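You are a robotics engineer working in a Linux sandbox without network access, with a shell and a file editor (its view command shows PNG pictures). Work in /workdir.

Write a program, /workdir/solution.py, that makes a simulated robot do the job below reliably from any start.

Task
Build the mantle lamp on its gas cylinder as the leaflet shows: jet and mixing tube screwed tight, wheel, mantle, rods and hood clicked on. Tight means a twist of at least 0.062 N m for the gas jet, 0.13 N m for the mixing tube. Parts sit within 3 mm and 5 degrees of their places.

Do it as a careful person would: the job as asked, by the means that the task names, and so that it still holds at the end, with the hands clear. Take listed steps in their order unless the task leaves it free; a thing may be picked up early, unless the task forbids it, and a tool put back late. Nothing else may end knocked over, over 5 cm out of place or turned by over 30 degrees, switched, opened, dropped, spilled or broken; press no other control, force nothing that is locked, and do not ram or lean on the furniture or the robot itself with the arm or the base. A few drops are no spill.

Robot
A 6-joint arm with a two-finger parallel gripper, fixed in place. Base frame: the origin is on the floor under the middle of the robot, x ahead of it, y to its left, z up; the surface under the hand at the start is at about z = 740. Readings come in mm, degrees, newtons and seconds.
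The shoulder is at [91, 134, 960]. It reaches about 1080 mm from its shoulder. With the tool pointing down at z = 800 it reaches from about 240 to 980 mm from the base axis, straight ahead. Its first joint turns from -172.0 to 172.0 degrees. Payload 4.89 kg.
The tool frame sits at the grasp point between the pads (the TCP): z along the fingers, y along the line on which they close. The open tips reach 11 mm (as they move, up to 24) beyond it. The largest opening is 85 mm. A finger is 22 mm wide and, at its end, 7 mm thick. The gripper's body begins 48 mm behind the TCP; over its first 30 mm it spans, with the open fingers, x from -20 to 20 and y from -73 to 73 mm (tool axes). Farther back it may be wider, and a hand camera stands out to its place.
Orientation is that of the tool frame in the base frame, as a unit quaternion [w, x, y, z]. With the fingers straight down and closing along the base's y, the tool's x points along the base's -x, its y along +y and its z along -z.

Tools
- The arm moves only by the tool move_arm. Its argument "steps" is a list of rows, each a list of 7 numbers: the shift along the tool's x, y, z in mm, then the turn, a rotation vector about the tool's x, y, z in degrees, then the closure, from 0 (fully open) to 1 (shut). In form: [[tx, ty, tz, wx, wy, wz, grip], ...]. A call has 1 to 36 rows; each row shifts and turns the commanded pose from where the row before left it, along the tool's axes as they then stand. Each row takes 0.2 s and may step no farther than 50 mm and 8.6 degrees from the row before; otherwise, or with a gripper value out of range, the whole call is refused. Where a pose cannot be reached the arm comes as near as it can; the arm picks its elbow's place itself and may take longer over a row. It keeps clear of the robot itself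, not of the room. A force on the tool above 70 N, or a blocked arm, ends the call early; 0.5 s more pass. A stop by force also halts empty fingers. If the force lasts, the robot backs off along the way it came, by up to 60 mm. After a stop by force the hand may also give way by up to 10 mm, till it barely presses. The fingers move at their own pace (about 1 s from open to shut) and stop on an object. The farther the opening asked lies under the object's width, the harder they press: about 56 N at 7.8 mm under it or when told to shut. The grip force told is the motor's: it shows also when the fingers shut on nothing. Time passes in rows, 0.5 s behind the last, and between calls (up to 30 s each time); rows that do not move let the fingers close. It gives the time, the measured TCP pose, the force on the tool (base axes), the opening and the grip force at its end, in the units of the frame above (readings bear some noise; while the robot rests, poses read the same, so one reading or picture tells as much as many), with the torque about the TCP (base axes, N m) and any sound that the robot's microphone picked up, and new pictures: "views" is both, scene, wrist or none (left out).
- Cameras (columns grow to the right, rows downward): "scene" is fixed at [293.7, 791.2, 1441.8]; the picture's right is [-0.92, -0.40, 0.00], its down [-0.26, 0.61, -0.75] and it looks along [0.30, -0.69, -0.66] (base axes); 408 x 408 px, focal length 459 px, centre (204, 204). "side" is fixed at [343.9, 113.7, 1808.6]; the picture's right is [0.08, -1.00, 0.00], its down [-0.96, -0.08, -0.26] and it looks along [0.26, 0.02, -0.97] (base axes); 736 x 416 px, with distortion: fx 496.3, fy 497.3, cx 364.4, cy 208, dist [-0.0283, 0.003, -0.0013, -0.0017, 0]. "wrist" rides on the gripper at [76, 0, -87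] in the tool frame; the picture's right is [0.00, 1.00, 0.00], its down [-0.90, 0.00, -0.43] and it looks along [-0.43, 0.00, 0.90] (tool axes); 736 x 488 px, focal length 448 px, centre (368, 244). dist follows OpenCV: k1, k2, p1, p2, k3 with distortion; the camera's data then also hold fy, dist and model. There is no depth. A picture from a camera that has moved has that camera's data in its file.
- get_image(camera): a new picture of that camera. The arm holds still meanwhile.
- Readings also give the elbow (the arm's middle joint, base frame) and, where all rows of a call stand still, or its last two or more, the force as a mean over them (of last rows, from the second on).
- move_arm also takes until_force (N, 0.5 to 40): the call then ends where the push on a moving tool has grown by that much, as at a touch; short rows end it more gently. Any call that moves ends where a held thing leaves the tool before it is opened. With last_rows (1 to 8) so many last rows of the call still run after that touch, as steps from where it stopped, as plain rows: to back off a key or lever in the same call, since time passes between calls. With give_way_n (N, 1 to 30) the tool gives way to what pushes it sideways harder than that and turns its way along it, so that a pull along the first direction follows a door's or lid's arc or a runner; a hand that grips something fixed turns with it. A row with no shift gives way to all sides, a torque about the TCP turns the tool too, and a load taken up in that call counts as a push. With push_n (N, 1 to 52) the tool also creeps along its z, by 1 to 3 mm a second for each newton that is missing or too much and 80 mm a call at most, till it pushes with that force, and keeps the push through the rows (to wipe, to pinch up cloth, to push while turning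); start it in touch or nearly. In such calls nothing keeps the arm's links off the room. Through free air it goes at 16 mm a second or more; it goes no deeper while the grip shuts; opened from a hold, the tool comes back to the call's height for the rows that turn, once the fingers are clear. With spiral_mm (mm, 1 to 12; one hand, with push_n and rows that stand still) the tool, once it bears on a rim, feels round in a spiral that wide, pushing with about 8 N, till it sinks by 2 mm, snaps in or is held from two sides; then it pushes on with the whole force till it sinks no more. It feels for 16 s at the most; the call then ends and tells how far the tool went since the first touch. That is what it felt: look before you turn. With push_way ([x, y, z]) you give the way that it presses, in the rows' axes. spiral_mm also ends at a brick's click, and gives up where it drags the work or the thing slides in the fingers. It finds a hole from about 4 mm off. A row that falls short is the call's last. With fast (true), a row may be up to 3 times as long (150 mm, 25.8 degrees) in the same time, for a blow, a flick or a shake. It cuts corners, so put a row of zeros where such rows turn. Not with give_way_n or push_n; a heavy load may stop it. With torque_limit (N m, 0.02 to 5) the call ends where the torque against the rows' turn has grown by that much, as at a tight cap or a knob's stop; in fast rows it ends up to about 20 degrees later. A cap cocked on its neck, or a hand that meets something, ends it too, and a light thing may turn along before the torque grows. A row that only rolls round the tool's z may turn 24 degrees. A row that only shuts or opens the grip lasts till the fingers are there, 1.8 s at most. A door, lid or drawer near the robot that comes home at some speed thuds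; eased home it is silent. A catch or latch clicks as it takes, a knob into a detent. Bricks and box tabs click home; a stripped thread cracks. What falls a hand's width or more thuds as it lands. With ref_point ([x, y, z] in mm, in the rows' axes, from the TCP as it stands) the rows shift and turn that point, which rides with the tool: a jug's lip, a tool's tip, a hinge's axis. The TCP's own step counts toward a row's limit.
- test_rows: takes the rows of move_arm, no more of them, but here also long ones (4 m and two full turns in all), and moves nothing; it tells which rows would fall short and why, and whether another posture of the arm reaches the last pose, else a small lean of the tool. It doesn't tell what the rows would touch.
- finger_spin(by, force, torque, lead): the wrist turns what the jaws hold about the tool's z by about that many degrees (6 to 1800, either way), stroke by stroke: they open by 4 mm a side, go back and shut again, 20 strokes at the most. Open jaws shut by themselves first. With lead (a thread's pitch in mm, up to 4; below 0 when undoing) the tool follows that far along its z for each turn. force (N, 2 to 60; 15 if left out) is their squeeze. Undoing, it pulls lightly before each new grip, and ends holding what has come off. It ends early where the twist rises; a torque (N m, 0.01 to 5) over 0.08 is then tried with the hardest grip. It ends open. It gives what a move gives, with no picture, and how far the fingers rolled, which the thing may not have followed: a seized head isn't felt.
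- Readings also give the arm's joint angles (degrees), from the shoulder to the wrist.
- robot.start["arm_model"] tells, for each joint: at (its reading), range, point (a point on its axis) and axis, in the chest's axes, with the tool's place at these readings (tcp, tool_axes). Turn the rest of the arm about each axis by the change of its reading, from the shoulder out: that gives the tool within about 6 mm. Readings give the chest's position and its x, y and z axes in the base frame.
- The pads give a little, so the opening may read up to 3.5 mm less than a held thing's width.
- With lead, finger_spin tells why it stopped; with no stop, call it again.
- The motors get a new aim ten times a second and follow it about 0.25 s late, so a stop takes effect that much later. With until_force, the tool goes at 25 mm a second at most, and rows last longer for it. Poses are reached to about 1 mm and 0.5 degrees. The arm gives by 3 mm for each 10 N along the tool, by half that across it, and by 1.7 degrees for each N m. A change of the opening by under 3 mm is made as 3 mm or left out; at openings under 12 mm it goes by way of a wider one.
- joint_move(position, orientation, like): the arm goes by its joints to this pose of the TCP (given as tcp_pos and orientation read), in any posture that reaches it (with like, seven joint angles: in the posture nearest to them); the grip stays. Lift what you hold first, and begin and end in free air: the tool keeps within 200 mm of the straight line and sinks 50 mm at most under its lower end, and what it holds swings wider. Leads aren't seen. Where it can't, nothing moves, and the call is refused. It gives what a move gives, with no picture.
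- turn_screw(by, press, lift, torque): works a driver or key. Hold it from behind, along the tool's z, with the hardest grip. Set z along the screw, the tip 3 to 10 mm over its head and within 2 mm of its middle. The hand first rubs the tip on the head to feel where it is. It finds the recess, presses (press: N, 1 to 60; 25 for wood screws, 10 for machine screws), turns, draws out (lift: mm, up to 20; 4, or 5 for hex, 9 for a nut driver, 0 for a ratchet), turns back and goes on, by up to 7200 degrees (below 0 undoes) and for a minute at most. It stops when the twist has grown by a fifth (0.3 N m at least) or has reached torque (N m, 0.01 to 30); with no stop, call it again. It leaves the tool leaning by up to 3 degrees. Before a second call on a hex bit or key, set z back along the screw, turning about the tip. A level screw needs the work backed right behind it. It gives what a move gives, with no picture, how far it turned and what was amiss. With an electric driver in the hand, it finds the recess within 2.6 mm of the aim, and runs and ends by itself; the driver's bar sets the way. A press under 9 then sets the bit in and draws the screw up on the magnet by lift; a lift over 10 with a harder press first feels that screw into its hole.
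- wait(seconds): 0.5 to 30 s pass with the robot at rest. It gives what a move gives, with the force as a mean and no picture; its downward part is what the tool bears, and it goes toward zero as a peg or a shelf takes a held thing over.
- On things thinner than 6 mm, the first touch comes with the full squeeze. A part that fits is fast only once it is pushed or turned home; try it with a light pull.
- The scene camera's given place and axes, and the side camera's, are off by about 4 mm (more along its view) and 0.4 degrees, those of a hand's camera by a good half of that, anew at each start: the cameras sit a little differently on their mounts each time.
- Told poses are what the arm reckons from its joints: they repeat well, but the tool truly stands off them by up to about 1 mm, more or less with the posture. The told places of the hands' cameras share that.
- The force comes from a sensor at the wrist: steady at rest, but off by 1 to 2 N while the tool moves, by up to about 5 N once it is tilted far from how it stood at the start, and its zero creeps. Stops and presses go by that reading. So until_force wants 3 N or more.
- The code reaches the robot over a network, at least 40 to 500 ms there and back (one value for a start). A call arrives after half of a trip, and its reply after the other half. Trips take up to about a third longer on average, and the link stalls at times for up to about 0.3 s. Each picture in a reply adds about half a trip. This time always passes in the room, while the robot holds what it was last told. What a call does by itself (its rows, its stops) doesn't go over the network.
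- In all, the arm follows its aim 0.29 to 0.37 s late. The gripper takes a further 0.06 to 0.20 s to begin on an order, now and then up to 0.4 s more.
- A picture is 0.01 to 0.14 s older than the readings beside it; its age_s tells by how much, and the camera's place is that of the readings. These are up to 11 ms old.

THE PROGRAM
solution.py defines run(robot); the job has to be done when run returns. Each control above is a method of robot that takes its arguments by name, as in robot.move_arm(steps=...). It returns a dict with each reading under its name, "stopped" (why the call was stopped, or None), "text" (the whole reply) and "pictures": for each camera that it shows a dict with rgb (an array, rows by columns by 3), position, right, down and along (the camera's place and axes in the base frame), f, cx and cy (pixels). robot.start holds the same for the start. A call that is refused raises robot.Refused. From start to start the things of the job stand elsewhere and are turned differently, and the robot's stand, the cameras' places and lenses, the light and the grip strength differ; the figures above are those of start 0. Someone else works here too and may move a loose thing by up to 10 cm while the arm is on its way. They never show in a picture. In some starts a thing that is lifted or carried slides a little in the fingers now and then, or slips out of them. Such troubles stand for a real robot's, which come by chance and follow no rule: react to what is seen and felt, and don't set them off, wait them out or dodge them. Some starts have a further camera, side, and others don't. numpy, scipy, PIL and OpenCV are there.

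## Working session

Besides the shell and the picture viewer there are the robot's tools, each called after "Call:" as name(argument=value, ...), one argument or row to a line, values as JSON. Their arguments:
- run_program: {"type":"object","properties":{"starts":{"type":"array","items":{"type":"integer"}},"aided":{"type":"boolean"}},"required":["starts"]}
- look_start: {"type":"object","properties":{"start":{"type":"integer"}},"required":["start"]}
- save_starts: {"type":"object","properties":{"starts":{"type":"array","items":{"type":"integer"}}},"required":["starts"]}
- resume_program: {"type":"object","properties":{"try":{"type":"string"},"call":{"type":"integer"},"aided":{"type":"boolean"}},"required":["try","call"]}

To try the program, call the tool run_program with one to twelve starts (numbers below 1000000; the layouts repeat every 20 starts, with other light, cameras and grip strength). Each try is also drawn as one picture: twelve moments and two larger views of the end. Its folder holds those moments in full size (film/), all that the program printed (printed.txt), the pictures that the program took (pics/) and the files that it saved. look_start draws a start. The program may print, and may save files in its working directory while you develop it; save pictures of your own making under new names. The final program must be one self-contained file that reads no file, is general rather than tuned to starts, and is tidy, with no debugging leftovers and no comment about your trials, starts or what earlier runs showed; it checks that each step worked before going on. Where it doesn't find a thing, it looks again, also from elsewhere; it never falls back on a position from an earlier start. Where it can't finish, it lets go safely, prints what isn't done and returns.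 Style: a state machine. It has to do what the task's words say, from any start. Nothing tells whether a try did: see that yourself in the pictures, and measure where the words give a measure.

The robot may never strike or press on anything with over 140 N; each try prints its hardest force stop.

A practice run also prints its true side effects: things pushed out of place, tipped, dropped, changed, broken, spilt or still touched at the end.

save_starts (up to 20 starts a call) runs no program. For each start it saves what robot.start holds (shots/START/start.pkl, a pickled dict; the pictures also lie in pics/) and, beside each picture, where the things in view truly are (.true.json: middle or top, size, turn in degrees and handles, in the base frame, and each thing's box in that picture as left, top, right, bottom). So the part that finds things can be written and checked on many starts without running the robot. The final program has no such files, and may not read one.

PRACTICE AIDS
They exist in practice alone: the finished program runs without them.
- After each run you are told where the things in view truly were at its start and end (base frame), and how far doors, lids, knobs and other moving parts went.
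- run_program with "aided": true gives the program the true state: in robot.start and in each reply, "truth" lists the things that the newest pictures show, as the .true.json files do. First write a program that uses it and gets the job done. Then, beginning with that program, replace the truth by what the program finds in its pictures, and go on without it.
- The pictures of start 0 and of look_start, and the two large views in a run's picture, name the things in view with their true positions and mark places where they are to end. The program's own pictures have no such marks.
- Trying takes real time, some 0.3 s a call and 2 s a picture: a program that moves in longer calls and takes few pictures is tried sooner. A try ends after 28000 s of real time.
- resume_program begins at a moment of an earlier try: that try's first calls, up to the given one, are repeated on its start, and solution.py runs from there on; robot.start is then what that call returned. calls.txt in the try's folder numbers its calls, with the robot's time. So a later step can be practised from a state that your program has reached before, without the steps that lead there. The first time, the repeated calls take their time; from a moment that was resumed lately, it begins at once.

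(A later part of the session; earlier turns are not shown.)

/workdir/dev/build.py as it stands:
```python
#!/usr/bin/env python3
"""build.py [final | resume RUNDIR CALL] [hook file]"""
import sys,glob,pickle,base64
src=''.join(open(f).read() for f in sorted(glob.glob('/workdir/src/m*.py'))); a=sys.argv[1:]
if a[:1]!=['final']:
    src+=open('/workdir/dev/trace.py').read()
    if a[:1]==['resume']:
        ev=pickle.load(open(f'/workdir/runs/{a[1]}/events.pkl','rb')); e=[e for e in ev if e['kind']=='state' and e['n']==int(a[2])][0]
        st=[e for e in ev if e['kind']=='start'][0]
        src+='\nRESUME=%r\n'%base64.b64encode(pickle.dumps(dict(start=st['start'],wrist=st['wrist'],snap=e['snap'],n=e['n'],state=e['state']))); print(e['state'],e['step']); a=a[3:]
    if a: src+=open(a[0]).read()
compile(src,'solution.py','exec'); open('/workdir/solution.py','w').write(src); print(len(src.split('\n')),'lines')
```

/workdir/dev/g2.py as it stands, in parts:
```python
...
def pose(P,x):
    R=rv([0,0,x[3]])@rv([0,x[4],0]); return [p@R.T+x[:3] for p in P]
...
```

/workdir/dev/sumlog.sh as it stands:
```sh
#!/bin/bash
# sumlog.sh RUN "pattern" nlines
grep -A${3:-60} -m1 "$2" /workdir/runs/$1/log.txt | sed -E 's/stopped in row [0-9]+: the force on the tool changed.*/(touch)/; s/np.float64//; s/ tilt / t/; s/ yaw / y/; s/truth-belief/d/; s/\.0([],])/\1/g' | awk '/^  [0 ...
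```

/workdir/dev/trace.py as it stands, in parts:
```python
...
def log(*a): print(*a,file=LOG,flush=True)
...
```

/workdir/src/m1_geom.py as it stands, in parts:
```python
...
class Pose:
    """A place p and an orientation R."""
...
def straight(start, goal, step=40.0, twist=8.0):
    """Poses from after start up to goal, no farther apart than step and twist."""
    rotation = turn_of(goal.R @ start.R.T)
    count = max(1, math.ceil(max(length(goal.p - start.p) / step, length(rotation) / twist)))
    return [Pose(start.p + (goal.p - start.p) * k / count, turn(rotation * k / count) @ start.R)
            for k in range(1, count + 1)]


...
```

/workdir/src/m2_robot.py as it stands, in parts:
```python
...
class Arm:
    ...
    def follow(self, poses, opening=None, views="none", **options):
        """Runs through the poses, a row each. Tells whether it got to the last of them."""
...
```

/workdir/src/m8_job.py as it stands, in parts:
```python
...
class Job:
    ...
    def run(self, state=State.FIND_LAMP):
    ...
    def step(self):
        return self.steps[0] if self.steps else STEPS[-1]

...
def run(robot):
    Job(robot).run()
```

Call:
run_program(
  starts=[20,22,24,25,26,27,28,29,30,35,37,38],
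  aided=true,
)

```text
start 20: the program ran to its end; ended at 927 s after 335 calls; force stops 0; side effects: none; picture: runs/026_start20/film.png
truly, at the start (base frame, mm): lamp dish middle [654.0, 443.0, 758.0], turned -82.0 degrees; spacer ring middle [559.0, 209.0, 756.0], turned 46.0 degrees; air sleeve middle [620.0, 11.0, 757.0], turned -18.0 degrees; lamp glass middle [712.0, 23.0, 799.0], turned 158.0 degrees; valve wheel middle [539.0, 280.0, 765.0], turned -90.0 degrees; gas jet middle [620.0, 304.0, 756.0], turned 81.0 degrees; mixing tube middle [546.0, 141.0, 763.0], turned -161.0 degrees; lamp mantle middle [504.0, -123.0, 765.0], turned 109.0 degrees; guard rod middle [565.0, 470.0, 799.0], turned -90.0 degrees; guard rod middle [565.0, 430.0, 799.0], turned -90.0 degrees; guard rod middle [565.0, 390.0, 799.0], turned -90.0 degrees; guard rod middle [565.0, 350.0, 799.0], turned -90.0 degrees; lamp hood middle [646.0, -228.0, 767.0], turned 90.0 degrees
truly, at the end (base frame, mm): lamp dish middle [690.0, 170.0, 880.0], turned -89.0 degrees; spacer ring middle [690.0, 170.0, 885.0], turned 60.0 degrees; air sleeve middle [690.0, 170.0, 910.0], turned -7.0 degrees; lamp glass middle [691.0, 170.0, 925.0], turned 176.0 degrees; valve wheel middle [609.0, 170.0, 861.0], turned -90.0 degrees; gas jet middle [690.0, 170.0, 903.0], turned 104.0 degrees; mixing tube middle [690.0, 170.0, 912.0], turned 145.0 degrees; lamp mantle middle [690.0, 170.0, 948.0], turned 166.0 degrees; guard rod middle [726.0, 135.0, 925.0], turned -135.0 degrees; guard rod middle [655.0, 134.0, 925.0], turned -150.0 degrees; guard rod middle [654.0, 205.0, 925.0], turned -180.0 degrees; guard rod middle [725.0, 206.0, 925.0], turned -150.0 degrees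; lamp hood middle [690.0, 170.0, 986.0], turned 136.0 degrees; gas cylinder middle [689.0, 170.0, 826.0], turned -90.0 degrees; mantle lamp board middle [635.0, 170.0, 758.0], turned -90.0 degrees
dish: the fingers did not close on the part as they should
t 926.8 calls 335 left 0

start 22: the program ran to its end; ended at 1111 s after 339 calls; force stops 0; side effects: none; picture: runs/026_start22/film.png
truly, at the start (base frame, mm): lamp dish middle [684.0, 553.0, 758.0], turned 135.0 degrees; spacer ring middle [545.0, 310.0, 756.0], turned -90.0 degrees; air sleeve middle [455.0, 231.0, 752.0], turned 106.0 degrees; lamp glass middle [512.0, 85.0, 799.0], turned -34.0 degrees; valve wheel middle [539.0, 380.0, 765.0], turned -90.0 degrees; gas jet middle [469.0, 465.0, 756.0], turned 40.0 degrees; mixing tube middle [570.0, 201.0, 763.0], turned -62.0 degrees; lamp mantle middle [574.0, -47.0, 765.0], turned -113.0 degrees; guard rod middle [565.0, 570.0, 799.0], turned -90.0 degrees; guard rod middle [565.0, 530.0, 799.0], turned -90.0 degrees; guard rod middle [565.0, 490.0, 799.0], turned -90.0 degrees; guard rod middle [565.0, 450.0, 799.0], turned -90.0 degrees; lamp hood middle [706.0, -118.0, 769.0], turned -157.0 degrees
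truly, at the end (base frame, mm): lamp dish middle [691.0, 270.0, 880.0], turned 90.0 degrees; spacer ring middle [691.0, 270.0, 885.0], turned -71.0 degrees; air sleeve middle [691.0, 270.0, 910.0], turned 124.0 degrees; lamp glass middle [690.0, 271.0, 925.0], turned -34.0 degrees; valve wheel middle [609.0, 270.0, 861.0], turned -90.0 degrees; mixing tube middle [690.0, 270.0, 912.0], turned -174.0 degrees; lamp mantle middle [690.0, 270.0, 948.0], turned -143.0 degrees; guard rod middle [726.0, 235.0, 925.0], turned -150.0 degrees; guard rod middle [655.0, 235.0, 925.0], turned -150.0 degrees; guard rod middle [655.0, 306.0, 925.0], turned -180.0 degrees; guard rod middle [726.0, 306.0, 925.0], turned -150.0 degrees; lamp hood middle [691.0, 270.0, 986.0], turned -109.0 degrees; gas cylinder middle [689.0, 270.0, 826.0], turned -90.0 degrees; mantle lamp board middle [635.0, 270.0, 758.0], turned -90.0 degrees
tube: the fingers did not close on the part as they should
t 1110.5 calls 339 left 0

start 24: the program ran to its end; ended at 1008 s after 369 calls; force stops 0; side effects: none; picture: runs/026_start24/film.png
truly, at the start (base frame, mm): lamp dish middle [700.0, 427.0, 758.0], turned 159.0 degrees; spacer ring middle [539.0, 221.0, 756.0], turned 61.0 degrees; air sleeve middle [493.0, 71.0, 757.0], turned 60.0 degrees; lamp glass middle [634.0, 6.0, 799.0], turned 80.0 degrees; valve wheel middle [539.0, 280.0, 765.0], turned -90.0 degrees; gas jet middle [565.0, -69.0, 756.0], turned 0.0 degrees; mixing tube middle [577.0, 145.0, 763.0], turned 21.0 degrees; lamp mantle middle [610.0, -84.0, 765.0], turned -78.0 degrees; guard rod middle [565.0, 470.0, 799.0], turned -90.0 degrees; guard rod middle [565.0, 430.0, 799.0], turned -90.0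 degrees; guard rod middle [565.0, 390.0, 799.0], turned -90.0 degrees; guard rod middle [565.0, 350.0, 799.0], turned -90.0 degrees; lamp hood middle [663.0, -179.0, 771.0], turned 0.0 degrees; gas cylinder middle [689.0, 170.0, 826.0], turned -90.0 degrees
truly, at the end (base frame, mm): lamp dish middle [690.0, 170.0, 880.0], turned 90.0 degrees; spacer ring middle [690.0, 170.0, 885.0], turned 13.0 degrees; air sleeve middle [690.0, 170.0, 910.0], turned 72.0 degrees; lamp glass middle [690.0, 170.0, 925.0], turned 66.0 degrees; valve wheel middle [609.0, 170.0, 861.0], turned -90.0 degrees; gas jet middle [690.0, 170.0, 903.0], turned 105.0 degrees; mixing tube middle [690.0, 170.0, 912.0], turned 143.0 degrees; lamp mantle middle [690.0, 170.0, 948.0], turned -165.0 degrees; guard rod middle [726.0, 135.0, 925.0], turned -135.0 degrees; guard rod middle [655.0, 134.0, 925.0], turned -165.0 degrees; guard rod middle [655.0, 205.0, 925.0], turned -179.0 degrees; guard rod middle [725.0, 205.0, 925.0], turned -150.0 degrees; lamp hood middle [690.0, 170.0, 986.0], turned 30.0 degrees; gas cylinder middle [689.0, 170.0, 826.0], turned -90.0 degrees; mantle lamp board middle [635.0, 170.0, 758.0], turned -90.0 degrees
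t 1007.8 calls 369 left 0

start 25: the program ran to its end; ended at 1024 s after 343 calls; force stops 0; side effects: none; picture: runs/026_start25/film.png
truly, at the start (base frame, mm): lamp dish middle [773.0, 279.0, 758.0], turned 58.0 degrees; spacer ring middle [651.0, 58.0, 756.0], turned -34.0 degrees; air sleeve middle [580.0, 111.0, 757.0], turned -37.0 degrees; lamp glass middle [709.0, -85.0, 799.0], turned -129.0 degrees; valve wheel middle [639.0, 180.0, 765.0], turned -90.0 degrees; gas jet middle [556.0, 219.0, 745.0], turned -136.0 degrees; mixing tube middle [682.0, -1.0, 763.0], turned -63.0 degrees; lamp mantle middle [598.0, -209.0, 765.0], turned -77.0 degrees; guard rod middle [665.0, 370.0, 799.0], turned -90.0 degrees; guard rod middle [665.0, 330.0, 799.0], turned -90.0 degrees; guard rod middle [665.0, 290.0, 799.0], turned -90.0 degrees; guard rod middle [665.0, 250.0, 799.0], turned -90.0 degrees; lamp hood middle [735.0, -281.0, 771.0], turned -174.0 degrees; gas cylinder middle [789.0, 70.0, 826.0], turned -90.0 degrees; mantle lamp board middle [735.0, 70.0, 758.0], turned -90.0 degrees
truly, at the end (base frame, mm): lamp dish middle [790.0, 70.0, 880.0], turned 90.0 degrees; spacer ring middle [791.0, 70.0, 885.0], turned -45.0 degrees; air sleeve middle [790.0, 71.0, 910.0], turned -42.0 degrees; lamp glass middle [789.0, 70.0, 925.0], turned -131.0 degrees; valve wheel middle [709.0, 70.0, 861.0], turned -90.0 degrees; gas jet middle [790.0, 70.0, 903.0], turned -118.0 degrees; mixing tube middle [790.0, 70.0, 912.0], turned 133.0 degrees; lamp mantle middle [790.0, 70.0, 948.0], turned -165.0 degrees; guard rod middle [825.0, 105.0, 925.0], turned -90.0 degrees; guard rod middle [825.0, 35.0, 925.0], turned -180.0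 degrees; guard rod middle [754.0, 35.0, 925.0], turned -150.0 degrees; guard rod middle [754.0, 105.0, 925.0], turned -180.0 degrees; lamp hood middle [790.0, 70.0, 986.0], turned -140.0 degrees; gas cylinder middle [789.0, 70.0, 826.0], turned -90.0 degrees; mantle lamp board middle [735.0, 70.0, 758.0], turned -90.0 degrees
t 1024.2 calls 343 left 0

start 26: the program ran to its end; ended at 826 s after 281 calls; force stops 0; side effects: none; picture: runs/026_start26/film.png
truly, at the start (base frame, mm): lamp dish middle [785.0, 554.0, 758.0], turned -179.0 degrees; spacer ring middle [647.0, 123.0, 756.0], turned 23.0 degrees; air sleeve middle [599.0, -18.0, 757.0], turned 148.0 degrees; lamp glass middle [795.0, 55.0, 799.0], turned -90.0 degrees; valve wheel middle [639.0, 330.0, 765.0], turned -90.0 degrees; gas jet middle [557.0, 302.0, 749.0], turned 86.0 degrees; mixing tube middle [670.0, 200.0, 763.0], turned -63.0 degrees; lamp mantle middle [624.0, -78.0, 765.0], turned -166.0 degrees; guard rod middle [665.0, 520.0, 799.0], turned -90.0 degrees; guard rod middle [665.0, 480.0, 799.0], turned -90.0 degrees; guard rod middle [665.0, 440.0, 799.0], turned -90.0 degrees; guard rod middle [665.0, 400.0, 799.0], turned -90.0 degrees; lamp hood middle [774.0, -115.0, 771.0], turned -102.0 degrees
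truly, at the end (base frame, mm): lamp dish middle [790.0, 220.0, 880.0], turned -179.0 degrees; spacer ring middle [790.0, 219.0, 885.0], turned 103.0 degrees; air sleeve middle [790.0, 220.0, 910.0], turned 161.0 degrees; lamp glass middle [791.0, 220.0, 925.0], turned -136.0 degrees; valve wheel middle [709.0, 220.0, 861.0], turned -90.0 degrees; gas jet middle [790.0, 220.0, 903.0], turned 91.0 degrees; mixing tube middle [790.0, 220.0, 912.0], turned -85.0 degrees; lamp mantle middle [790.0, 220.0, 948.0], turned -90.0 degrees; guard rod middle [826.0, 185.0, 925.0], turned -135.0 degrees; guard rod middle [755.0, 184.0, 925.0], turned -150.0 degrees; guard rod middle [755.0, 255.0, 925.0], turned -180.0 degrees; guard rod middle [825.0, 256.0, 925.0], turned -150.0 degrees; lamp hood middle [790.0, 220.0, 986.0], turned -83.0 degrees; gas cylinder middle [789.0, 220.0, 826.0], turned -90.0 degrees; mantle lamp board middle [735.0, 220.0, 758.0], turned -90.0 degrees
t 826.1 calls 281 left 0

start 27: the program ran to its end; ended at 962 s after 330 calls; force stops 0; side effects: none; picture: runs/026_start27/film.png
truly, at the start (base frame, mm): lamp dish middle [632.0, 358.0, 758.0], turned 144.0 degrees; spacer ring middle [511.0, 21.0, 756.0], turned 173.0 degrees; air sleeve middle [463.0, -8.0, 757.0], turned 111.0 degrees; lamp glass middle [645.0, -45.0, 799.0], turned -90.0 degrees; valve wheel middle [489.0, 230.0, 765.0], turned -90.0 degrees; gas jet middle [445.0, 31.0, 756.0], turned 112.0 degrees; mixing tube middle [502.0, 165.0, 763.0], turned 88.0 degrees; lamp mantle middle [449.0, -178.0, 765.0], turned 48.0 degrees; guard rod middle [515.0, 420.0, 799.0], turned -90.0 degrees; guard rod middle [515.0, 380.0, 799.0], turned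 -90.0 degrees; guard rod middle [515.0, 340.0, 799.0], turned -90.0 degrees; guard rod middle [515.0, 300.0, 799.0], turned -90.0 degrees; lamp hood middle [622.0, -239.0, 771.0], turned -104.0 degrees; gas cylinder middle [639.0, 120.0, 826.0], turned -90.0 degrees; mantle lamp board middle [585.0, 120.0, 758.0], turned -90.0 degrees; mantle lamp leaflet middle [929.0, 47.0, 873.0], turned -94.0 degrees
truly, at the end (base frame, mm): lamp dish middle [640.0, 120.0, 880.0], turned 89.0 degrees; spacer ring middle [640.0, 120.0, 885.0], turned -72.0 degrees; air sleeve middle [640.0, 120.0, 910.0], turned 122.0 degrees; lamp glass middle [640.0, 120.0, 925.0], turned -74.0 degrees; valve wheel middle [559.0, 121.0, 861.0], turned -90.0 degrees; gas jet middle [640.0, 120.0, 903.0], turned 92.0 degrees; mixing tube middle [640.0, 120.0, 912.0], turned -96.0 degrees; lamp mantle middle [640.0, 120.0, 948.0], turned 160.0 degrees; guard rod middle [675.0, 84.0, 925.0], turned -135.0 degrees; guard rod middle [605.0, 85.0, 925.0], turned -150.0 degrees; guard rod middle [605.0, 156.0, 925.0], turned -180.0 degrees; guard rod middle [676.0, 155.0, 925.0], turned -165.0 degrees; lamp hood middle [640.0, 120.0, 986.0], turned -74.0 degrees; gas cylinder middle [639.0, 120.0, 826.0], turned -90.0 degrees; mantle lamp board middle [585.0, 120.0, 758.0], turned -90.0 degrees
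tube: the part slipped out of the fingers
tube: the part slipped out of the fingers
tube: the part slipped out of the fingers
t 962.3 calls 330 left 0

start 28: the program ran to its end; ended at 909 s after 306 calls; force stops 0; side effects: none; picture: runs/026_start28/film.png
truly, at the start (base frame, mm): lamp dish middle [747.0, 516.0, 758.0], turned 176.0 degrees; spacer ring middle [644.0, 120.0, 756.0], turned 133.0 degrees; air sleeve middle [588.0, 59.0, 757.0], turned 135.0 degrees; lamp glass middle [783.0, 67.0, 799.0], turned 61.0 degrees; valve wheel middle [639.0, 330.0, 765.0], turned -90.0 degrees; gas jet middle [635.0, 31.0, 756.0], turned -69.0 degrees; mixing tube middle [683.0, 282.0, 763.0], turned 2.0 degrees; lamp mantle middle [628.0, -56.0, 765.0], turned -33.0 degrees; guard rod middle [665.0, 520.0, 799.0], turned -90.0 degrees; guard rod middle [665.0, 480.0, 799.0], turned -90.0 degrees; guard rod middle [665.0, 440.0, 799.0], turned -90.0 degrees; guard rod middle [665.0, 400.0, 799.0], turned -90.0 degrees; lamp hood middle [828.0, -176.0, 768.0], turned -170.0 degrees; gas cylinder middle [789.0, 220.0, 826.0], turned -90.0 degrees; mantle lamp board middle [735.0, 220.0, 758.0], turned -90.0 degrees
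truly, at the end (base frame, mm): lamp dish middle [791.0, 220.0, 880.0], turned 0.0 degrees; spacer ring middle [790.0, 220.0, 885.0], turned 159.0 degrees; air sleeve middle [790.0, 220.0, 910.0], turned 148.0 degrees; lamp glass middle [791.0, 220.0, 925.0], turned 19.0 degrees; valve wheel middle [709.0, 220.0, 861.0], turned -90.0 degrees; gas jet middle [790.0, 220.0, 903.0], turned -150.0 degrees; mixing tube middle [790.0, 220.0, 912.0], turned 168.0 degrees; lamp mantle middle [790.0, 220.0, 948.0], turned -90.0 degrees; guard rod middle [755.0, 255.0, 925.0], turned -135.0 degrees; guard rod middle [826.0, 256.0, 925.0], turned -150.0 degrees; guard rod middle [826.0, 185.0, 925.0], turned 180.0 degrees; guard rod middle [755.0, 185.0, 925.0], turned -150.0 degrees; lamp hood middle [791.0, 220.0, 986.0], turned -139.0 degrees; gas cylinder middle [789.0, 220.0, 826.0], turned -90.0 degrees; mantle lamp board middle [735.0, 220.0, 758.0], turned -90.0 degrees
ring: the fingers did not close on the part as they should
t 909.1 calls 306 left 0

start 29: the program ran to its end; ended at 924 s after 327 calls; force stops 0; side effects: none; picture: runs/026_start29/film.png
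truly, at the start (base frame, mm): lamp dish middle [812.0, 413.0, 758.0], turned -77.0 degrees; spacer ring middle [645.0, 160.0, 756.0], turned -90.0 degrees; air sleeve middle [574.0, 36.0, 757.0], turned 32.0 degrees; lamp glass middle [807.0, -67.0, 799.0], turned 0.0 degrees; valve wheel middle [639.0, 230.0, 765.0], turned -90.0 degrees; gas jet middle [554.0, -91.0, 745.0], turned 115.0 degrees; mixing tube middle [644.0, 54.0, 763.0], turned -72.0 degrees; lamp mantle middle [594.0, -174.0, 765.0], turned -4.0 degrees; guard rod middle [665.0, 420.0, 799.0], turned -90.0 degrees; guard rod middle [665.0, 380.0, 799.0], turned -90.0 degrees; guard rod middle [665.0, 340.0, 799.0], turned -90.0 degrees; guard rod middle [665.0, 300.0, 799.0], turned -90.0 degrees; lamp hood middle [826.0, -221.0, 771.0], turned 95.0 degrees; gas cylinder middle [789.0, 120.0, 826.0], turned -90.0 degrees; mantle lamp board middle [735.0, 120.0, 758.0], turned -90.0 degrees
truly, at the end (base frame, mm): lamp dish middle [790.0, 120.0, 880.0], turned -90.0 degrees; spacer ring middle [790.0, 119.0, 885.0], turned -111.0 degrees; air sleeve middle [791.0, 120.0, 910.0], turned 40.0 degrees; lamp glass middle [790.0, 120.0, 925.0], turned 17.0 degrees; valve wheel middle [709.0, 120.0, 861.0], turned -90.0 degrees; gas jet middle [790.0, 120.0, 903.0], turned 32.0 degrees; mixing tube middle [790.0, 120.0, 912.0], turned -85.0 degrees; lamp mantle middle [790.0, 120.0, 948.0], turned -61.0 degrees; guard rod middle [825.0, 84.0, 925.0], turned -135.0 degrees; guard rod middle [755.0, 84.0, 925.0], turned -150.0 degrees; guard rod middle [755.0, 155.0, 925.0], turned -180.0 degrees; guard rod middle [825.0, 155.0, 925.0], turned -150.0 degrees; lamp hood middle [790.0, 120.0,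 986.0], turned 127.0 degrees; gas cylinder middle [789.0, 120.0, 826.0], turned -90.0 degrees; mantle lamp board middle [735.0, 120.0, 758.0], turned -90.0 degrees
t 924.1 calls 327 left 0

start 30: the program ran to its end; ended at 989 s after 347 calls; force stops 0; side effects: none; picture: runs/026_start30/film.png
truly, at the start (base frame, mm): lamp dish middle [660.0, 441.0, 758.0], turned 179.0 degrees; spacer ring middle [545.0, 210.0, 756.0], turned -90.0 degrees; air sleeve middle [473.0, 139.0, 757.0], turned -104.0 degrees; lamp glass middle [629.0, -11.0, 799.0], turned -1.0 degrees; valve wheel middle [539.0, 280.0, 765.0], turned -90.0 degrees; gas jet middle [459.0, 33.0, 749.0], turned -120.0 degrees; mixing tube middle [552.0, 90.0, 763.0], turned -64.0 degrees; lamp mantle middle [559.0, -196.0, 764.0], turned -104.0 degrees; guard rod middle [565.0, 470.0, 799.0], turned -90.0 degrees; guard rod middle [565.0, 430.0, 799.0], turned -90.0 degrees; guard rod middle [565.0, 390.0, 799.0], turned -90.0 degrees; guard rod middle [565.0, 350.0, 799.0], turned -90.0 degrees; lamp hood middle [739.0, -193.0, 771.0], turned 82.0 degrees; gas cylinder middle [689.0, 170.0, 826.0], turned -90.0 degrees; mantle lamp board middle [635.0, 170.0, 758.0], turned -90.0 degrees; mantle lamp leaflet middle [938.0, 10.0, 873.0], turned -94.0 degrees
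truly, at the end (base frame, mm): lamp dish middle [690.0, 170.0, 880.0], turned 90.0 degrees; spacer ring middle [690.0, 170.0, 885.0], turned -108.0 degrees; air sleeve middle [690.0, 170.0, 910.0], turned -105.0 degrees; lamp glass middle [690.0, 171.0, 925.0], turned 17.0 degrees; valve wheel middle [609.0, 170.0, 861.0], turned -90.0 degrees; gas jet middle [690.0, 170.0, 903.0], turned -60.0 degrees; mixing tube middle [690.0, 170.0, 912.0], turned 155.0 degrees; lamp mantle middle [690.0, 170.0, 948.0], turned -61.0 degrees; guard rod middle [726.0, 135.0, 925.0], turned -135.0 degrees; guard rod middle [655.0, 134.0, 925.0], turned -150.0 degrees; guard rod middle [655.0, 205.0, 925.0], turned 180.0 degrees; guard rod middle [726.0, 205.0, 925.0], turned -150.0 degrees; lamp hood middle [690.0, 170.0, 986.0], turned 114.0 degrees; gas cylinder middle [689.0, 170.0, 826.0], turned -90.0 degrees; mantle lamp board middle [635.0, 170.0, 758.0], turned -90.0 degrees
tube: the part slipped out of the fingers
t 988.7 calls 347 left 0

start 35: the program ran to its end; ended at 941 s after 334 calls; force stops 0; side effects: none; picture: runs/026_start35/film.png
truly, at the start (base frame, mm): lamp dish middle [800.0, 441.0, 758.0], turned -112.0 degrees; spacer ring middle [645.0, 310.0, 756.0], turned -90.0 degrees; air sleeve middle [603.0, 211.0, 757.0], turned 163.0 degrees; lamp glass middle [636.0, 77.0, 799.0], turned -70.0 degrees; valve wheel middle [639.0, 380.0, 765.0], turned -90.0 degrees; gas jet middle [555.0, 228.0, 745.0], turned 150.0 degrees; mixing tube middle [657.0, 183.0, 763.0], turned -10.0 degrees; lamp mantle middle [616.0, -60.0, 764.0], turned 172.0 degrees; guard rod middle [665.0, 570.0, 799.0], turned -90.0 degrees; guard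 rod middle [665.0, 530.0, 799.0], turned -90.0 degrees; guard rod middle [665.0, 490.0, 799.0], turned -90.0 degrees; guard rod middle [665.0, 450.0, 799.0], turned -90.0 degrees; lamp hood middle [826.0, -58.0, 771.0], turned -136.0 degrees
truly, at the end (base frame, mm): lamp dish middle [790.0, 270.0, 880.0], turned 180.0 degrees; spacer ring middle [791.0, 270.0, 885.0], turned -83.0 degrees; air sleeve middle [790.0, 270.0, 910.0], turned 150.0 degrees; lamp glass middle [790.0, 271.0, 925.0], turned -70.0 degrees; valve wheel middle [709.0, 270.0, 861.0], turned -90.0 degrees; gas jet middle [790.0, 270.0, 903.0], turned 29.0 degrees; mixing tube middle [790.0, 270.0, 912.0], turned -176.0 degrees; lamp mantle middle [790.0, 270.0, 948.0], turned 150.0 degrees; guard rod middle [825.0, 235.0, 925.0], turned -135.0 degrees; guard rod middle [754.0, 235.0, 925.0], turned -150.0 degrees; guard rod middle [754.0, 306.0, 925.0], turned -180.0 degrees; guard rod middle [825.0, 305.0, 925.0], turned -150.0 degrees; lamp hood middle [790.0, 270.0, 986.0], turned -106.0 degrees; gas cylinder middle [789.0, 270.0, 826.0], turned -90.0 degrees; mantle lamp board middle [735.0, 270.0, 758.0], turned -90.0 degrees
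t 941.0 calls 334 left 0

start 37: the program ran to its end; ended at 1020 s after 361 calls; force stops 0; side effects: none; picture: runs/026_start37/film.png
truly, at the start (base frame, mm): lamp dish middle [834.0, 397.0, 758.0], turned 19.0 degrees; spacer ring middle [717.0, 112.0, 756.0], turned -115.0 degrees; air sleeve middle [656.0, -43.0, 757.0], turned 6.0 degrees; lamp glass middle [855.0, -68.0, 799.0], turned 141.0 degrees; valve wheel middle [689.0, 230.0, 765.0], turned -90.0 degrees; gas jet middle [649.0, -76.0, 756.0], turned -71.0 degrees; mixing tube middle [724.0, 33.0, 763.0], turned -16.0 degrees; lamp mantle middle [773.0, -284.0, 753.0], turned -81.0 degrees; guard rod middle [715.0, 420.0, 799.0], turned -90.0 degrees; guard rod middle [715.0, 380.0, 799.0], turned -90.0 degrees; guard rod middle [715.0, 340.0, 799.0], turned -90.0 degrees; guard rod middle [715.0, 300.0, 799.0], turned -90.0 degrees; lamp hood middle [896.0, -206.0, 771.0], turned 177.0 degrees; mantle lamp board middle [785.0, 120.0, 758.0], turned -90.0 degrees; gas cylinder middle [839.0, 120.0, 826.0], turned -90.0 degrees
truly, at the end (base frame, mm): lamp dish middle [841.0, 120.0, 880.0], turned 0.0 degrees; spacer ring middle [840.0, 120.0, 885.0], turned -151.0 degrees; air sleeve middle [840.0, 120.0, 910.0], turned 23.0 degrees; lamp glass middle [840.0, 120.0, 925.0], turned 155.0 degrees; valve wheel middle [759.0, 121.0, 861.0], turned -90.0 degrees; gas jet middle [840.0, 120.0, 903.0], turned -165.0 degrees; mixing tube middle [840.0, 120.0, 912.0], turned 107.0 degrees; lamp mantle middle [840.0, 120.0, 948.0], turned -166.0 degrees; guard rod middle [876.0, 85.0, 925.0], turned -135.0 degrees; guard rod middle [805.0, 85.0, 925.0], turned -150.0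 degrees; guard rod middle [806.0, 156.0, 925.0], turned -179.0 degrees; guard rod middle [876.0, 155.0, 925.0], turned -149.0 degrees; lamp hood middle [841.0, 120.0, 986.0], turned -157.0 degrees; gas cylinder middle [839.0, 120.0, 826.0], turned -90.0 degrees; mantle lamp board middle [785.0, 120.0, 758.0], turned -90.0 degrees
t 1019.9 calls 361 left 0

start 38: the program ran to its end; ended at 887 s after 326 calls; force stops 0; side effects: none; picture: runs/026_start38/film.png
truly, at the start (base frame, mm): lamp dish middle [605.0, 286.0, 758.0], turned 102.0 degrees; spacer ring middle [496.0, 72.0, 756.0], turned -131.0 degrees; air sleeve middle [408.0, -83.0, 753.0], turned -21.0 degrees; lamp glass middle [617.0, -46.0, 799.0], turned -108.0 degrees; valve wheel middle [489.0, 230.0, 765.0], turned -90.0 degrees; gas jet middle [458.0, -71.0, 756.0], turned 131.0 degrees; mixing tube middle [503.0, 16.0, 763.0], turned -115.0 degrees; lamp mantle middle [545.0, -302.0, 753.0], turned -94.0 degrees; guard rod middle [515.0, 420.0, 799.0], turned -90.0 degrees; guard rod middle [515.0, 380.0, 799.0], turned -90.0 degrees; guard rod middle [515.0, 340.0, 799.0], turned -90.0 degrees; guard rod middle [515.0, 300.0, 799.0], turned -90.0 degrees; lamp hood middle [658.0, -225.0, 771.0], turned 14.0 degrees; gas cylinder middle [639.0, 120.0, 826.0], turned -90.0 degrees; mantle lamp board middle [585.0, 120.0, 758.0], turned -90.0 degrees; mantle lamp leaflet middle [919.0, -47.0, 873.0], turned -89.0 degrees
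truly, at the end (base frame, mm): lamp dish middle [640.0, 120.0, 880.0], turned 90.0 degrees; spacer ring middle [640.0, 120.0, 885.0], turned -123.0 degrees; air sleeve middle [641.0, 120.0, 910.0], turned -16.0 degrees; lamp glass middle [640.0, 120.0, 925.0], turned -65.0 degrees; valve wheel middle [559.0, 120.0, 861.0], turned -90.0 degrees; gas jet middle [640.0, 120.0, 903.0], turned 104.0 degrees; mixing tube middle [640.0, 120.0, 912.0], turned 161.0 degrees; lamp mantle middle [640.0, 120.0, 948.0], turned -165.0 degrees; guard rod middle [675.0, 85.0, 925.0], turned -135.0 degrees; guard rod middle [604.0, 85.0, 925.0], turned -150.0 degrees; guard rod middle [604.0, 155.0, 925.0], turned 180.0 degrees; guard rod middle [675.0, 156.0, 925.0], turned -150.0 degrees; lamp hood middle [640.0, 120.0, 986.0], turned 49.0 degrees; gas cylinder middle [639.0, 120.0, 826.0], turned -90.0 degrees; mantle lamp board middle [585.0, 120.0, 758.0], turned -90.0 degrees
t 886.9 calls 326 left 0
```

```bash
cd /workdir && for r in 026_start20 026_start22 026_start28; do echo == $r; grep -B12 -A8 -m1 TROUBLE runs/$r/log.txt | cut -c1-150; done
```

```text
== 026_start20
    truth [654.0, 443.0, 758.0] tilt 0 yaw -83.0 truth-belief [ 0.5 -0.4 -0.7]
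PICK dish (call 37) (0, array([ 0.1, -1. , -0. ]), np.float64(1.3))
  38 t107 move18  p[654.  442.9 824.7] F[-0.1  0.1  0.1] w84.8 PIC 
    truth [654.0, 443.0, 758.0] tilt 0 yaw -83.0 truth-belief [ 0.1 -0.3 -0. ]
  39 t110 move11 {'until_force': 6} p[654.  443.1 771.3] F[-0.1  0.1  0.3] w84.8  
  40 t112 move4  p[653.9 443.  770.7] F[ 0.  -0.4  0.3] w84.8  
  41 t113 move4  p[653.8 442.9 770.7] F[0.  0.1 0.1] w84.8  
  42 t115 move4  p[654.  442.9 770.2] F[ 0.2 -0.2  0. ] w84.8  
  43 t117 move1  p[653.8 442.5 774.8] F[-4.3 -1.6 12.2] w0.0  
  44 t118 move1  p[653.8 442.5 774.8] F[0.4 0.1 0.8] w0.0  STOP stopped in row 1: the held thing left the tool; the commanded pose is now the measured
  45 t120 move1  p[653.5 442.4 775. ] F[0. 0. 0.] w85.2  
  46 t122 move5  p[653.7 442.4 829.9] F[ 0.2  0.1 -0.2] w85.2  
TROUBLE the fingers did not close on the part as they should
FIND_PART dish (call 46) 
  47 t126 move18  p[649.3 543.4 893.6] F[ 0.  -0.2 -0.2] w85.2 PIC 
    truth [693.0, 351.0, 758.0] tilt 0 yaw -79.0 truth-belief [ 39.1 -92.3  -0. ]
  48 t129 move7  p[649.8 344.7 893.8] F[ 0.   0.2 -0.1] w85.2 PIC 
    truth [693.0, 351.0, 758.0] tilt 0 yaw -79.0 truth-belief [ 39.1 -92.3  -0. ]
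FIND_PART dish (call 48) 
  49 t132 move10  p[603.8 397.2 893.7] F[ 0.  -0.2 -0.2] w85.2 PIC 
    truth [693.0, 351.0, 758.0] tilt 0 yaw -79.0 truth-belief [ 0.9 -0.7  0.4]
== 026_start22
    truth [570.0, 201.0, 763.0] tilt 98 yaw -62.0 truth-belief [0.7 0.1 0.1]
  120 t449 move18  p[481.5 195.5 874.6] F[ 0.6 -0.7  0.7] w85.2 PIC 
    truth [570.0, 201.0, 763.0] tilt 98 yaw -62.0 truth-belief [0.7 0.1 0.1]
SHIFT_PART tube (call 120) 
  121 t458 move26  p[567.  197.1 830.4] F[ 0.5 -1.   1.2] w34.8 PIC 
    truth [570.0, 201.0, 763.0] tilt 98 yaw -62.0 truth-belief [0.3 0.5 0.3]
  122 t460 move4  p[567.2 196.2 830.5] F[ 1.1 -0.3  0.6] w34.8  
  123 t464 move12 {'until_force': 6} p[567.  196.1 775. ] F[ 0.5 -0.7  0.2] w34.8  
  124 t466 move1  p[566.7 196.2 775.4] F[-0.3 -0.4  1.4] w17.2  
  125 t467 move1  p[567.  197.2 775.5] F[ 0.  -0.8  0.5] w17.2  
  126 t468 move1  p[567.  197.3 775.5] F[ 0.1 -0.6  0.3] w35.2  
  127 t471 move5  p[566.4 196.9 830.3] F[ 0.5 -1.2  0.4] w35.2  
TROUBLE the fingers did not close on the part as they should
FIND_PART tube (call 127) 
  128 t474 move12  p[574.9 112.1 874.5] F[ 0.4 -0.3  0.6] w85.2 PIC 
    truth [570.0, 202.0, 762.0] tilt 98 yaw -61.0 truth-belief [ 0.3  1.5 -0.7]
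  129 t479 move18  p[482.  196.3 874.8] F[ 0.2 -0.8  0.6] w85.2 PIC 
    truth [570.0, 202.0, 762.0] tilt 98 yaw -61.0 truth-belief [ 0.3  1.5 -0.7]
SHIFT_PART tube (call 129) 
  130 t494 move17  p[526.9 221.1 817.6] F[ 0.5 -0.6  0.2] w56.5 PIC 
    truth [570.0, 202.0, 762.0] tilt 98 yaw -61.0 truth-belief [ 0.1  0.7 -0. ]
== 026_start28
    truth [644.0, 120.0, 756.0] tilt 0 yaw 132.0 truth-belief [-0.1  0.6 -0.7]
  53 t146 move11  p[649.5  31.4 866. ] F[0.6 0.6 0.2] w85.1 PIC 
    truth [644.0, 120.0, 756.0] tilt 0 yaw 132.0 truth-belief [-0.1  0.6 -0.7]
PICK ring (call 53) (0, array([-0.3,  1. , -0. ]), np.float64(1.0))
  54 t151 move17  p[643.8 119.8 831. ] F[-0.2  0.3  0.3] w46.5 PIC 
    truth [644.0, 120.0, 756.0] tilt 0 yaw 132.0 truth-belief [-0.   0.3 -0.2]
  55 t154 move11 {'until_force': 6} p[644.  119.9 776.3] F[ 0.9  0.6 -0.5] w46.5  
  56 t156 move4  p[643.7 119.9 776.5] F[0.2 0.6 0.1] w46.5  
  57 t157 move1  p[643.7 120.  776.4] F[ 0.3  0.5 -0.3] w0.0  
  58 t158 move1  p[643.7 120.  776.4] F[ 0.2  0.7 -0.3] w0.0  
  59 t160 move1  p[643.  120.3 776.4] F[ 0.5  0.5 -0.2] w46.7  
  60 t162 move5  p[642.9 120.5 831.3] F[ 0.5  0.6 -0.5] w46.7  
TROUBLE the fingers did not close on the part as they should
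FIND_PART ring (call 60) 
  61 t166 move15  p[641.  218.2 890.7] F[0.8 0.2 0.2] w85.1 PIC 
    truth [622.0, 183.0, 756.0] tilt 0 yaw 136.0 truth-belief [-22.   63.3  -0.2]
  62 t168 move7  p[639.9  19.5 892.4] F[ 0.7  0.7 -0.5] w85.1 PIC 
    truth [622.0, 183.0, 756.0] tilt 0 yaw 136.0 truth-belief [-22.   63.3  -0.2]
FIND_PART ring (call 62) 
  63 t171 move10  p[534.8 229.6 892.2] F[1.1 0.6 0.4] w85.1 PIC 
    truth [622.0, 183.0, 756.0] tilt 0 yaw 136.0 truth-belief [ 0.3 -0.3 -0.2]
```

```bash
cd /workdir && W=170 dev/sumlog.sh 026_start27 "FIND_PART tube" 95; echo; grep -B8 -A10 -m1 TROUBLE runs/026_start30/log.txt | cut -c1-190
```

```text
FIND_PART tube (call 95) 
    truth [502, 165, 763] t98 y88.0 d [-0.6  0.6  0.4]
PICK tube (call 97) (53, array([-0.7,  0.3, -0.7]), (2.8))
    truth [502, 165, 763] t98 y88.0 d [-0.2  0.2 -0.2]
  104 t357 move1  p[484.3 172.2 780.2] F[-0.5 -2.8  2.4] w17.6  
  105 t359 move4  p[484.6 172.  820.2] F[-0.3 -3.7  2.3] w0.0  STOP stopped in row 4: the held thing left the tool; the commanded pose is now the measured one
TROUBLE the part slipped out of the fingers
FIND_PART tube (call 106) 
    truth [490, 173, 763] t98 y91.0 d [-12.3   7.8  -0.2]
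PICK tube (call 108) (53, array([-0.7,  0.2, -0.7]), (2.8))
    truth [490, 173, 763] t98 y91.0 d [0.1 0.  0. ]
  111 t377 move1  p[472.4 179.8 779.4] F[-1.  -2.8  2.3] w17.6  
SET_ON tube (call 112) 
  113 t381 move22  p[478.6 177.3 971.3] F[-0.6 -2.9  0.8] w0.0 PIC STOP stopped in row 6: the held thing left the tool; the commanded pose is now the measured one heard: 
TROUBLE the part slipped out of the fingers
FIND_PART tube (call 114) 
    truth [517, 160, 763] t98 y91.0 d [ 27.  -13.3  -0.2]
FIND_PART tube (call 116) 
    truth [517, 160, 763] t98 y91.0 d [-0.8  0.2 -0. ]
SHIFT_PART tube (call 118) 
    truth [517, 160, 763] t98 y91.0 d [-0.8  0.1 -0.1]
  123 t414 move1  p[513.1 162.1 778.1] F[-0.1 -0.5  1.4] w24.8  
  125 t417 move17  p[506.1 164.7 817.6] F[ 0.  -1.   0.7] w0.0  STOP stopped in row 1: the held thing left the tool; the commanded pose is now the measured one
TROUBLE the part slipped out of the fingers
FIND_PART tube (call 126) 
    truth [516, 179, 763] t98 y-118.0 d [-1.8 18.8 -0.1]
SHIFT_PART tube (call 128) 
    truth [516, 179, 763] t98 y-118.0 d [-0.8 -0.7 -0.2]
  135 t441 move1  p[511.7 182.1 779.1] F[-0.2 -1.   1.1] w25.6  
  141 t455 move17 {'until_force': 3} p[661.3 321.7 779. ] F[-0.3 -0.9  0.7] w25.6  STOP (touch)
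  142 t456 move1  p[661.3 321.7 779. ] F[-0.2 -0.9  0.7] w25.6  
  143 t458 move1  p[661.3 321.7 779. ] F[-0.3 -0.9  0.7] w38.4  
FIND_PART tube (call 144) 
    truth [665, 317, 763] t98 y-117.0 d [-1.5 -2.5 -0.3]
PICK tube (call 146) (53, array([-0.7,  0.3,  0.7]), (2.8))
    truth [665, 317, 763] t98 y-117.0 d [-0.5 -0.6 -0.6]
  149 t474 move1  p[683.3 310.  780.6] F[-0.2  1.1  0.1] w17.6  
SET_ON tube (call 150) 
    truth [639, 120, 944] t0 y-52.0 d [-0.2 -0.1 -0.9]
  155 t491 move19 {'until_force': 4} p[620.6 120.7 932.4] F[-1.  -2.3  2.2] w17.6  STOP (touch)
    after lower h=3.0
  156 t492 move1  p[620.6 120.6 932.4] F[ 1.5 -1.   2.5] w17.6  

  116 t387 move11 {'until_force': 6} p[550.4  89.7 775.1] F[ 0.  -1.1  1.2] w34.8  
  117 t389 move4  p[551.9  89.1 774.5] F[-0.3 -1.8  0.4] w34.8  
  118 t391 move4  p[551.6  90.1 775.4] F[ 0.  -1.3  0.6] w34.8  
  119 t392 move4  p[551.9  89.4 774.8] F[ 0.7 -1.   0.5] w34.8  
  120 t394 move1  p[551.8  89.4 774.9] F[ 0.7 -2.   0.9] w25.6  
  121 t395 move4  p[551.5  89.6 814.8] F[-0.5 -0.7 -0.3] w25.6  
  122 t397 move21  p[551.3  89.7 951. ] F[-0.1 -0.6  0.9] w0.0  STOP stopped in row 5: the held thing left the tool; the commanded pose is now the measured one
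  123 t399 move6  p[551.4  89.7 950.9] F[-0.2 -1.1  0.6] w0.0  
TROUBLE the part slipped out of the fingers
FIND_PART tube (call 123) 
  124 t401 move5  p[556.1 177.6 874.6] F[-0.2 -1.6  1.2] w85.2 PIC 
    truth [535.0, 81.0, 763.0] tilt 98 yaw -64.0 truth-belief [-16.7  -8.4   0.6]
  125 t403 move7  p[554.9   0.2 874.5] F[ 0.  -0.5  0.2] w85.2 PIC 
    truth [535.0, 81.0, 763.0] tilt 98 yaw -64.0 truth-belief [-16.7  -8.4   0.6]
SHIFT_PART tube (call 125) 
  126 t409 move16  p[535.9  80.9 829.7] F[ 0.2 -1.1  0.7] w55.2 PIC 
    truth [535.0, 81.0, 763.0] tilt 98 yaw -64.0 truth-belief [-0.4  0.   0.8]
  127 t410 move4  p[534.6  80.7 829.9] F[-0.2 -1.4 -0.3] w55.2  
  128 t412 move4  p[535.6  81.  829.5] F[-0.7 -1.7  1.1] w55.2  
```

```bash
cd /workdir && grep -h -B3 "slipped out" runs/0{16,17,18,22,23,24,26}*/log.txt | grep "left the tool" | cut -c1-130; cat > dev/h3.py <<'E'
def HOOK(job):
    a,hand=job.arm,job.hand; rng=np.random.default_rng(int(abs(a.pose.p.sum()*1000))+SEED); done=set(); follow=a.follow
    def f(poses,opening=None,views='none',**k):
        n=job.step.name
        if hand.load and len(poses)>8 and not k and n not in done and poses[2].p[2]>a.pose.p[2]+5:
            done.add(n)
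            if rng.random()<CHANCE:
                top=hand.grasp.tool.p[2]+rng.uniform(40,120); i=next((j for j,p in enumerate(poses) if p.p[2]>=top),3)
                goal=Pose((*a.aim.p[:2],top),a.aim.R); follow(straight(a.aim,goal)); follow([a.aim]*2,min(85,hand.grasp.width+14)); follow([a.aim]*2); follow([a.aim],0)
                log('    INJECTED DROP',n,a.pose.p); print('drop',n,end='; '); return False
        return follow(poses,opening,views,**k)
    a.follow=f; job.run()
SEED=2; CHANCE=0.45
E
python dev/build.py dev/h3.py
```

```text
  1462 t3024 move10  p[ 515.7 -151.5  891.4] F[ 1.4  1.  -0.6] w0.0  STOP stopped in row 5: the held thing left the tool; the comm
  1807 t3755 move4  p[ 514.  -152.3  801.2] F[ 1.   0.2 -0.9] w0.0  STOP stopped in row 3: the held thing left the tool; the comma
  2287 t4770 move10  p[ 514.8 -150.6  891.3] F[ 0.6  0.7 -1.5] w0.0  STOP stopped in row 5: the held thing left the tool; the comm
  211 t705 move19  p[648.5 -49.1 903.3] F[-0.5 -0.5  0.6] w0.0  STOP stopped in row 5: the held thing left the tool; the commanded
  43 t112 move16  p[807.5 353.5 904.5] F[0.1 0.7 0.4] w9.0  STOP stopped in row 6: the held thing left the tool; the commanded pos
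  105 t359 move4  p[484.6 172.  820.2] F[-0.3 -3.7  2.3] w0.0  STOP stopped in row 4: the held thing left the tool; the commanded 
  113 t381 move22  p[478.6 177.3 971.3] F[-0.6 -2.9  0.8] w0.0 PIC STOP stopped in row 6: the held thing left the tool; the comman
  125 t417 move17  p[506.1 164.7 817.6] F[ 0.  -1.   0.7] w0.0  STOP stopped in row 1: the held thing left the tool; the commanded
  122 t397 move21  p[551.3  89.7 951. ] F[-0.1 -0.6  0.9] w0.0  STOP stopped in row 5: the held thing left the tool; the commanded
1913 linesgrep: runs/016*/log.txt: No such file or directory
grep: runs/017*/log.txt: No such file or directory
```

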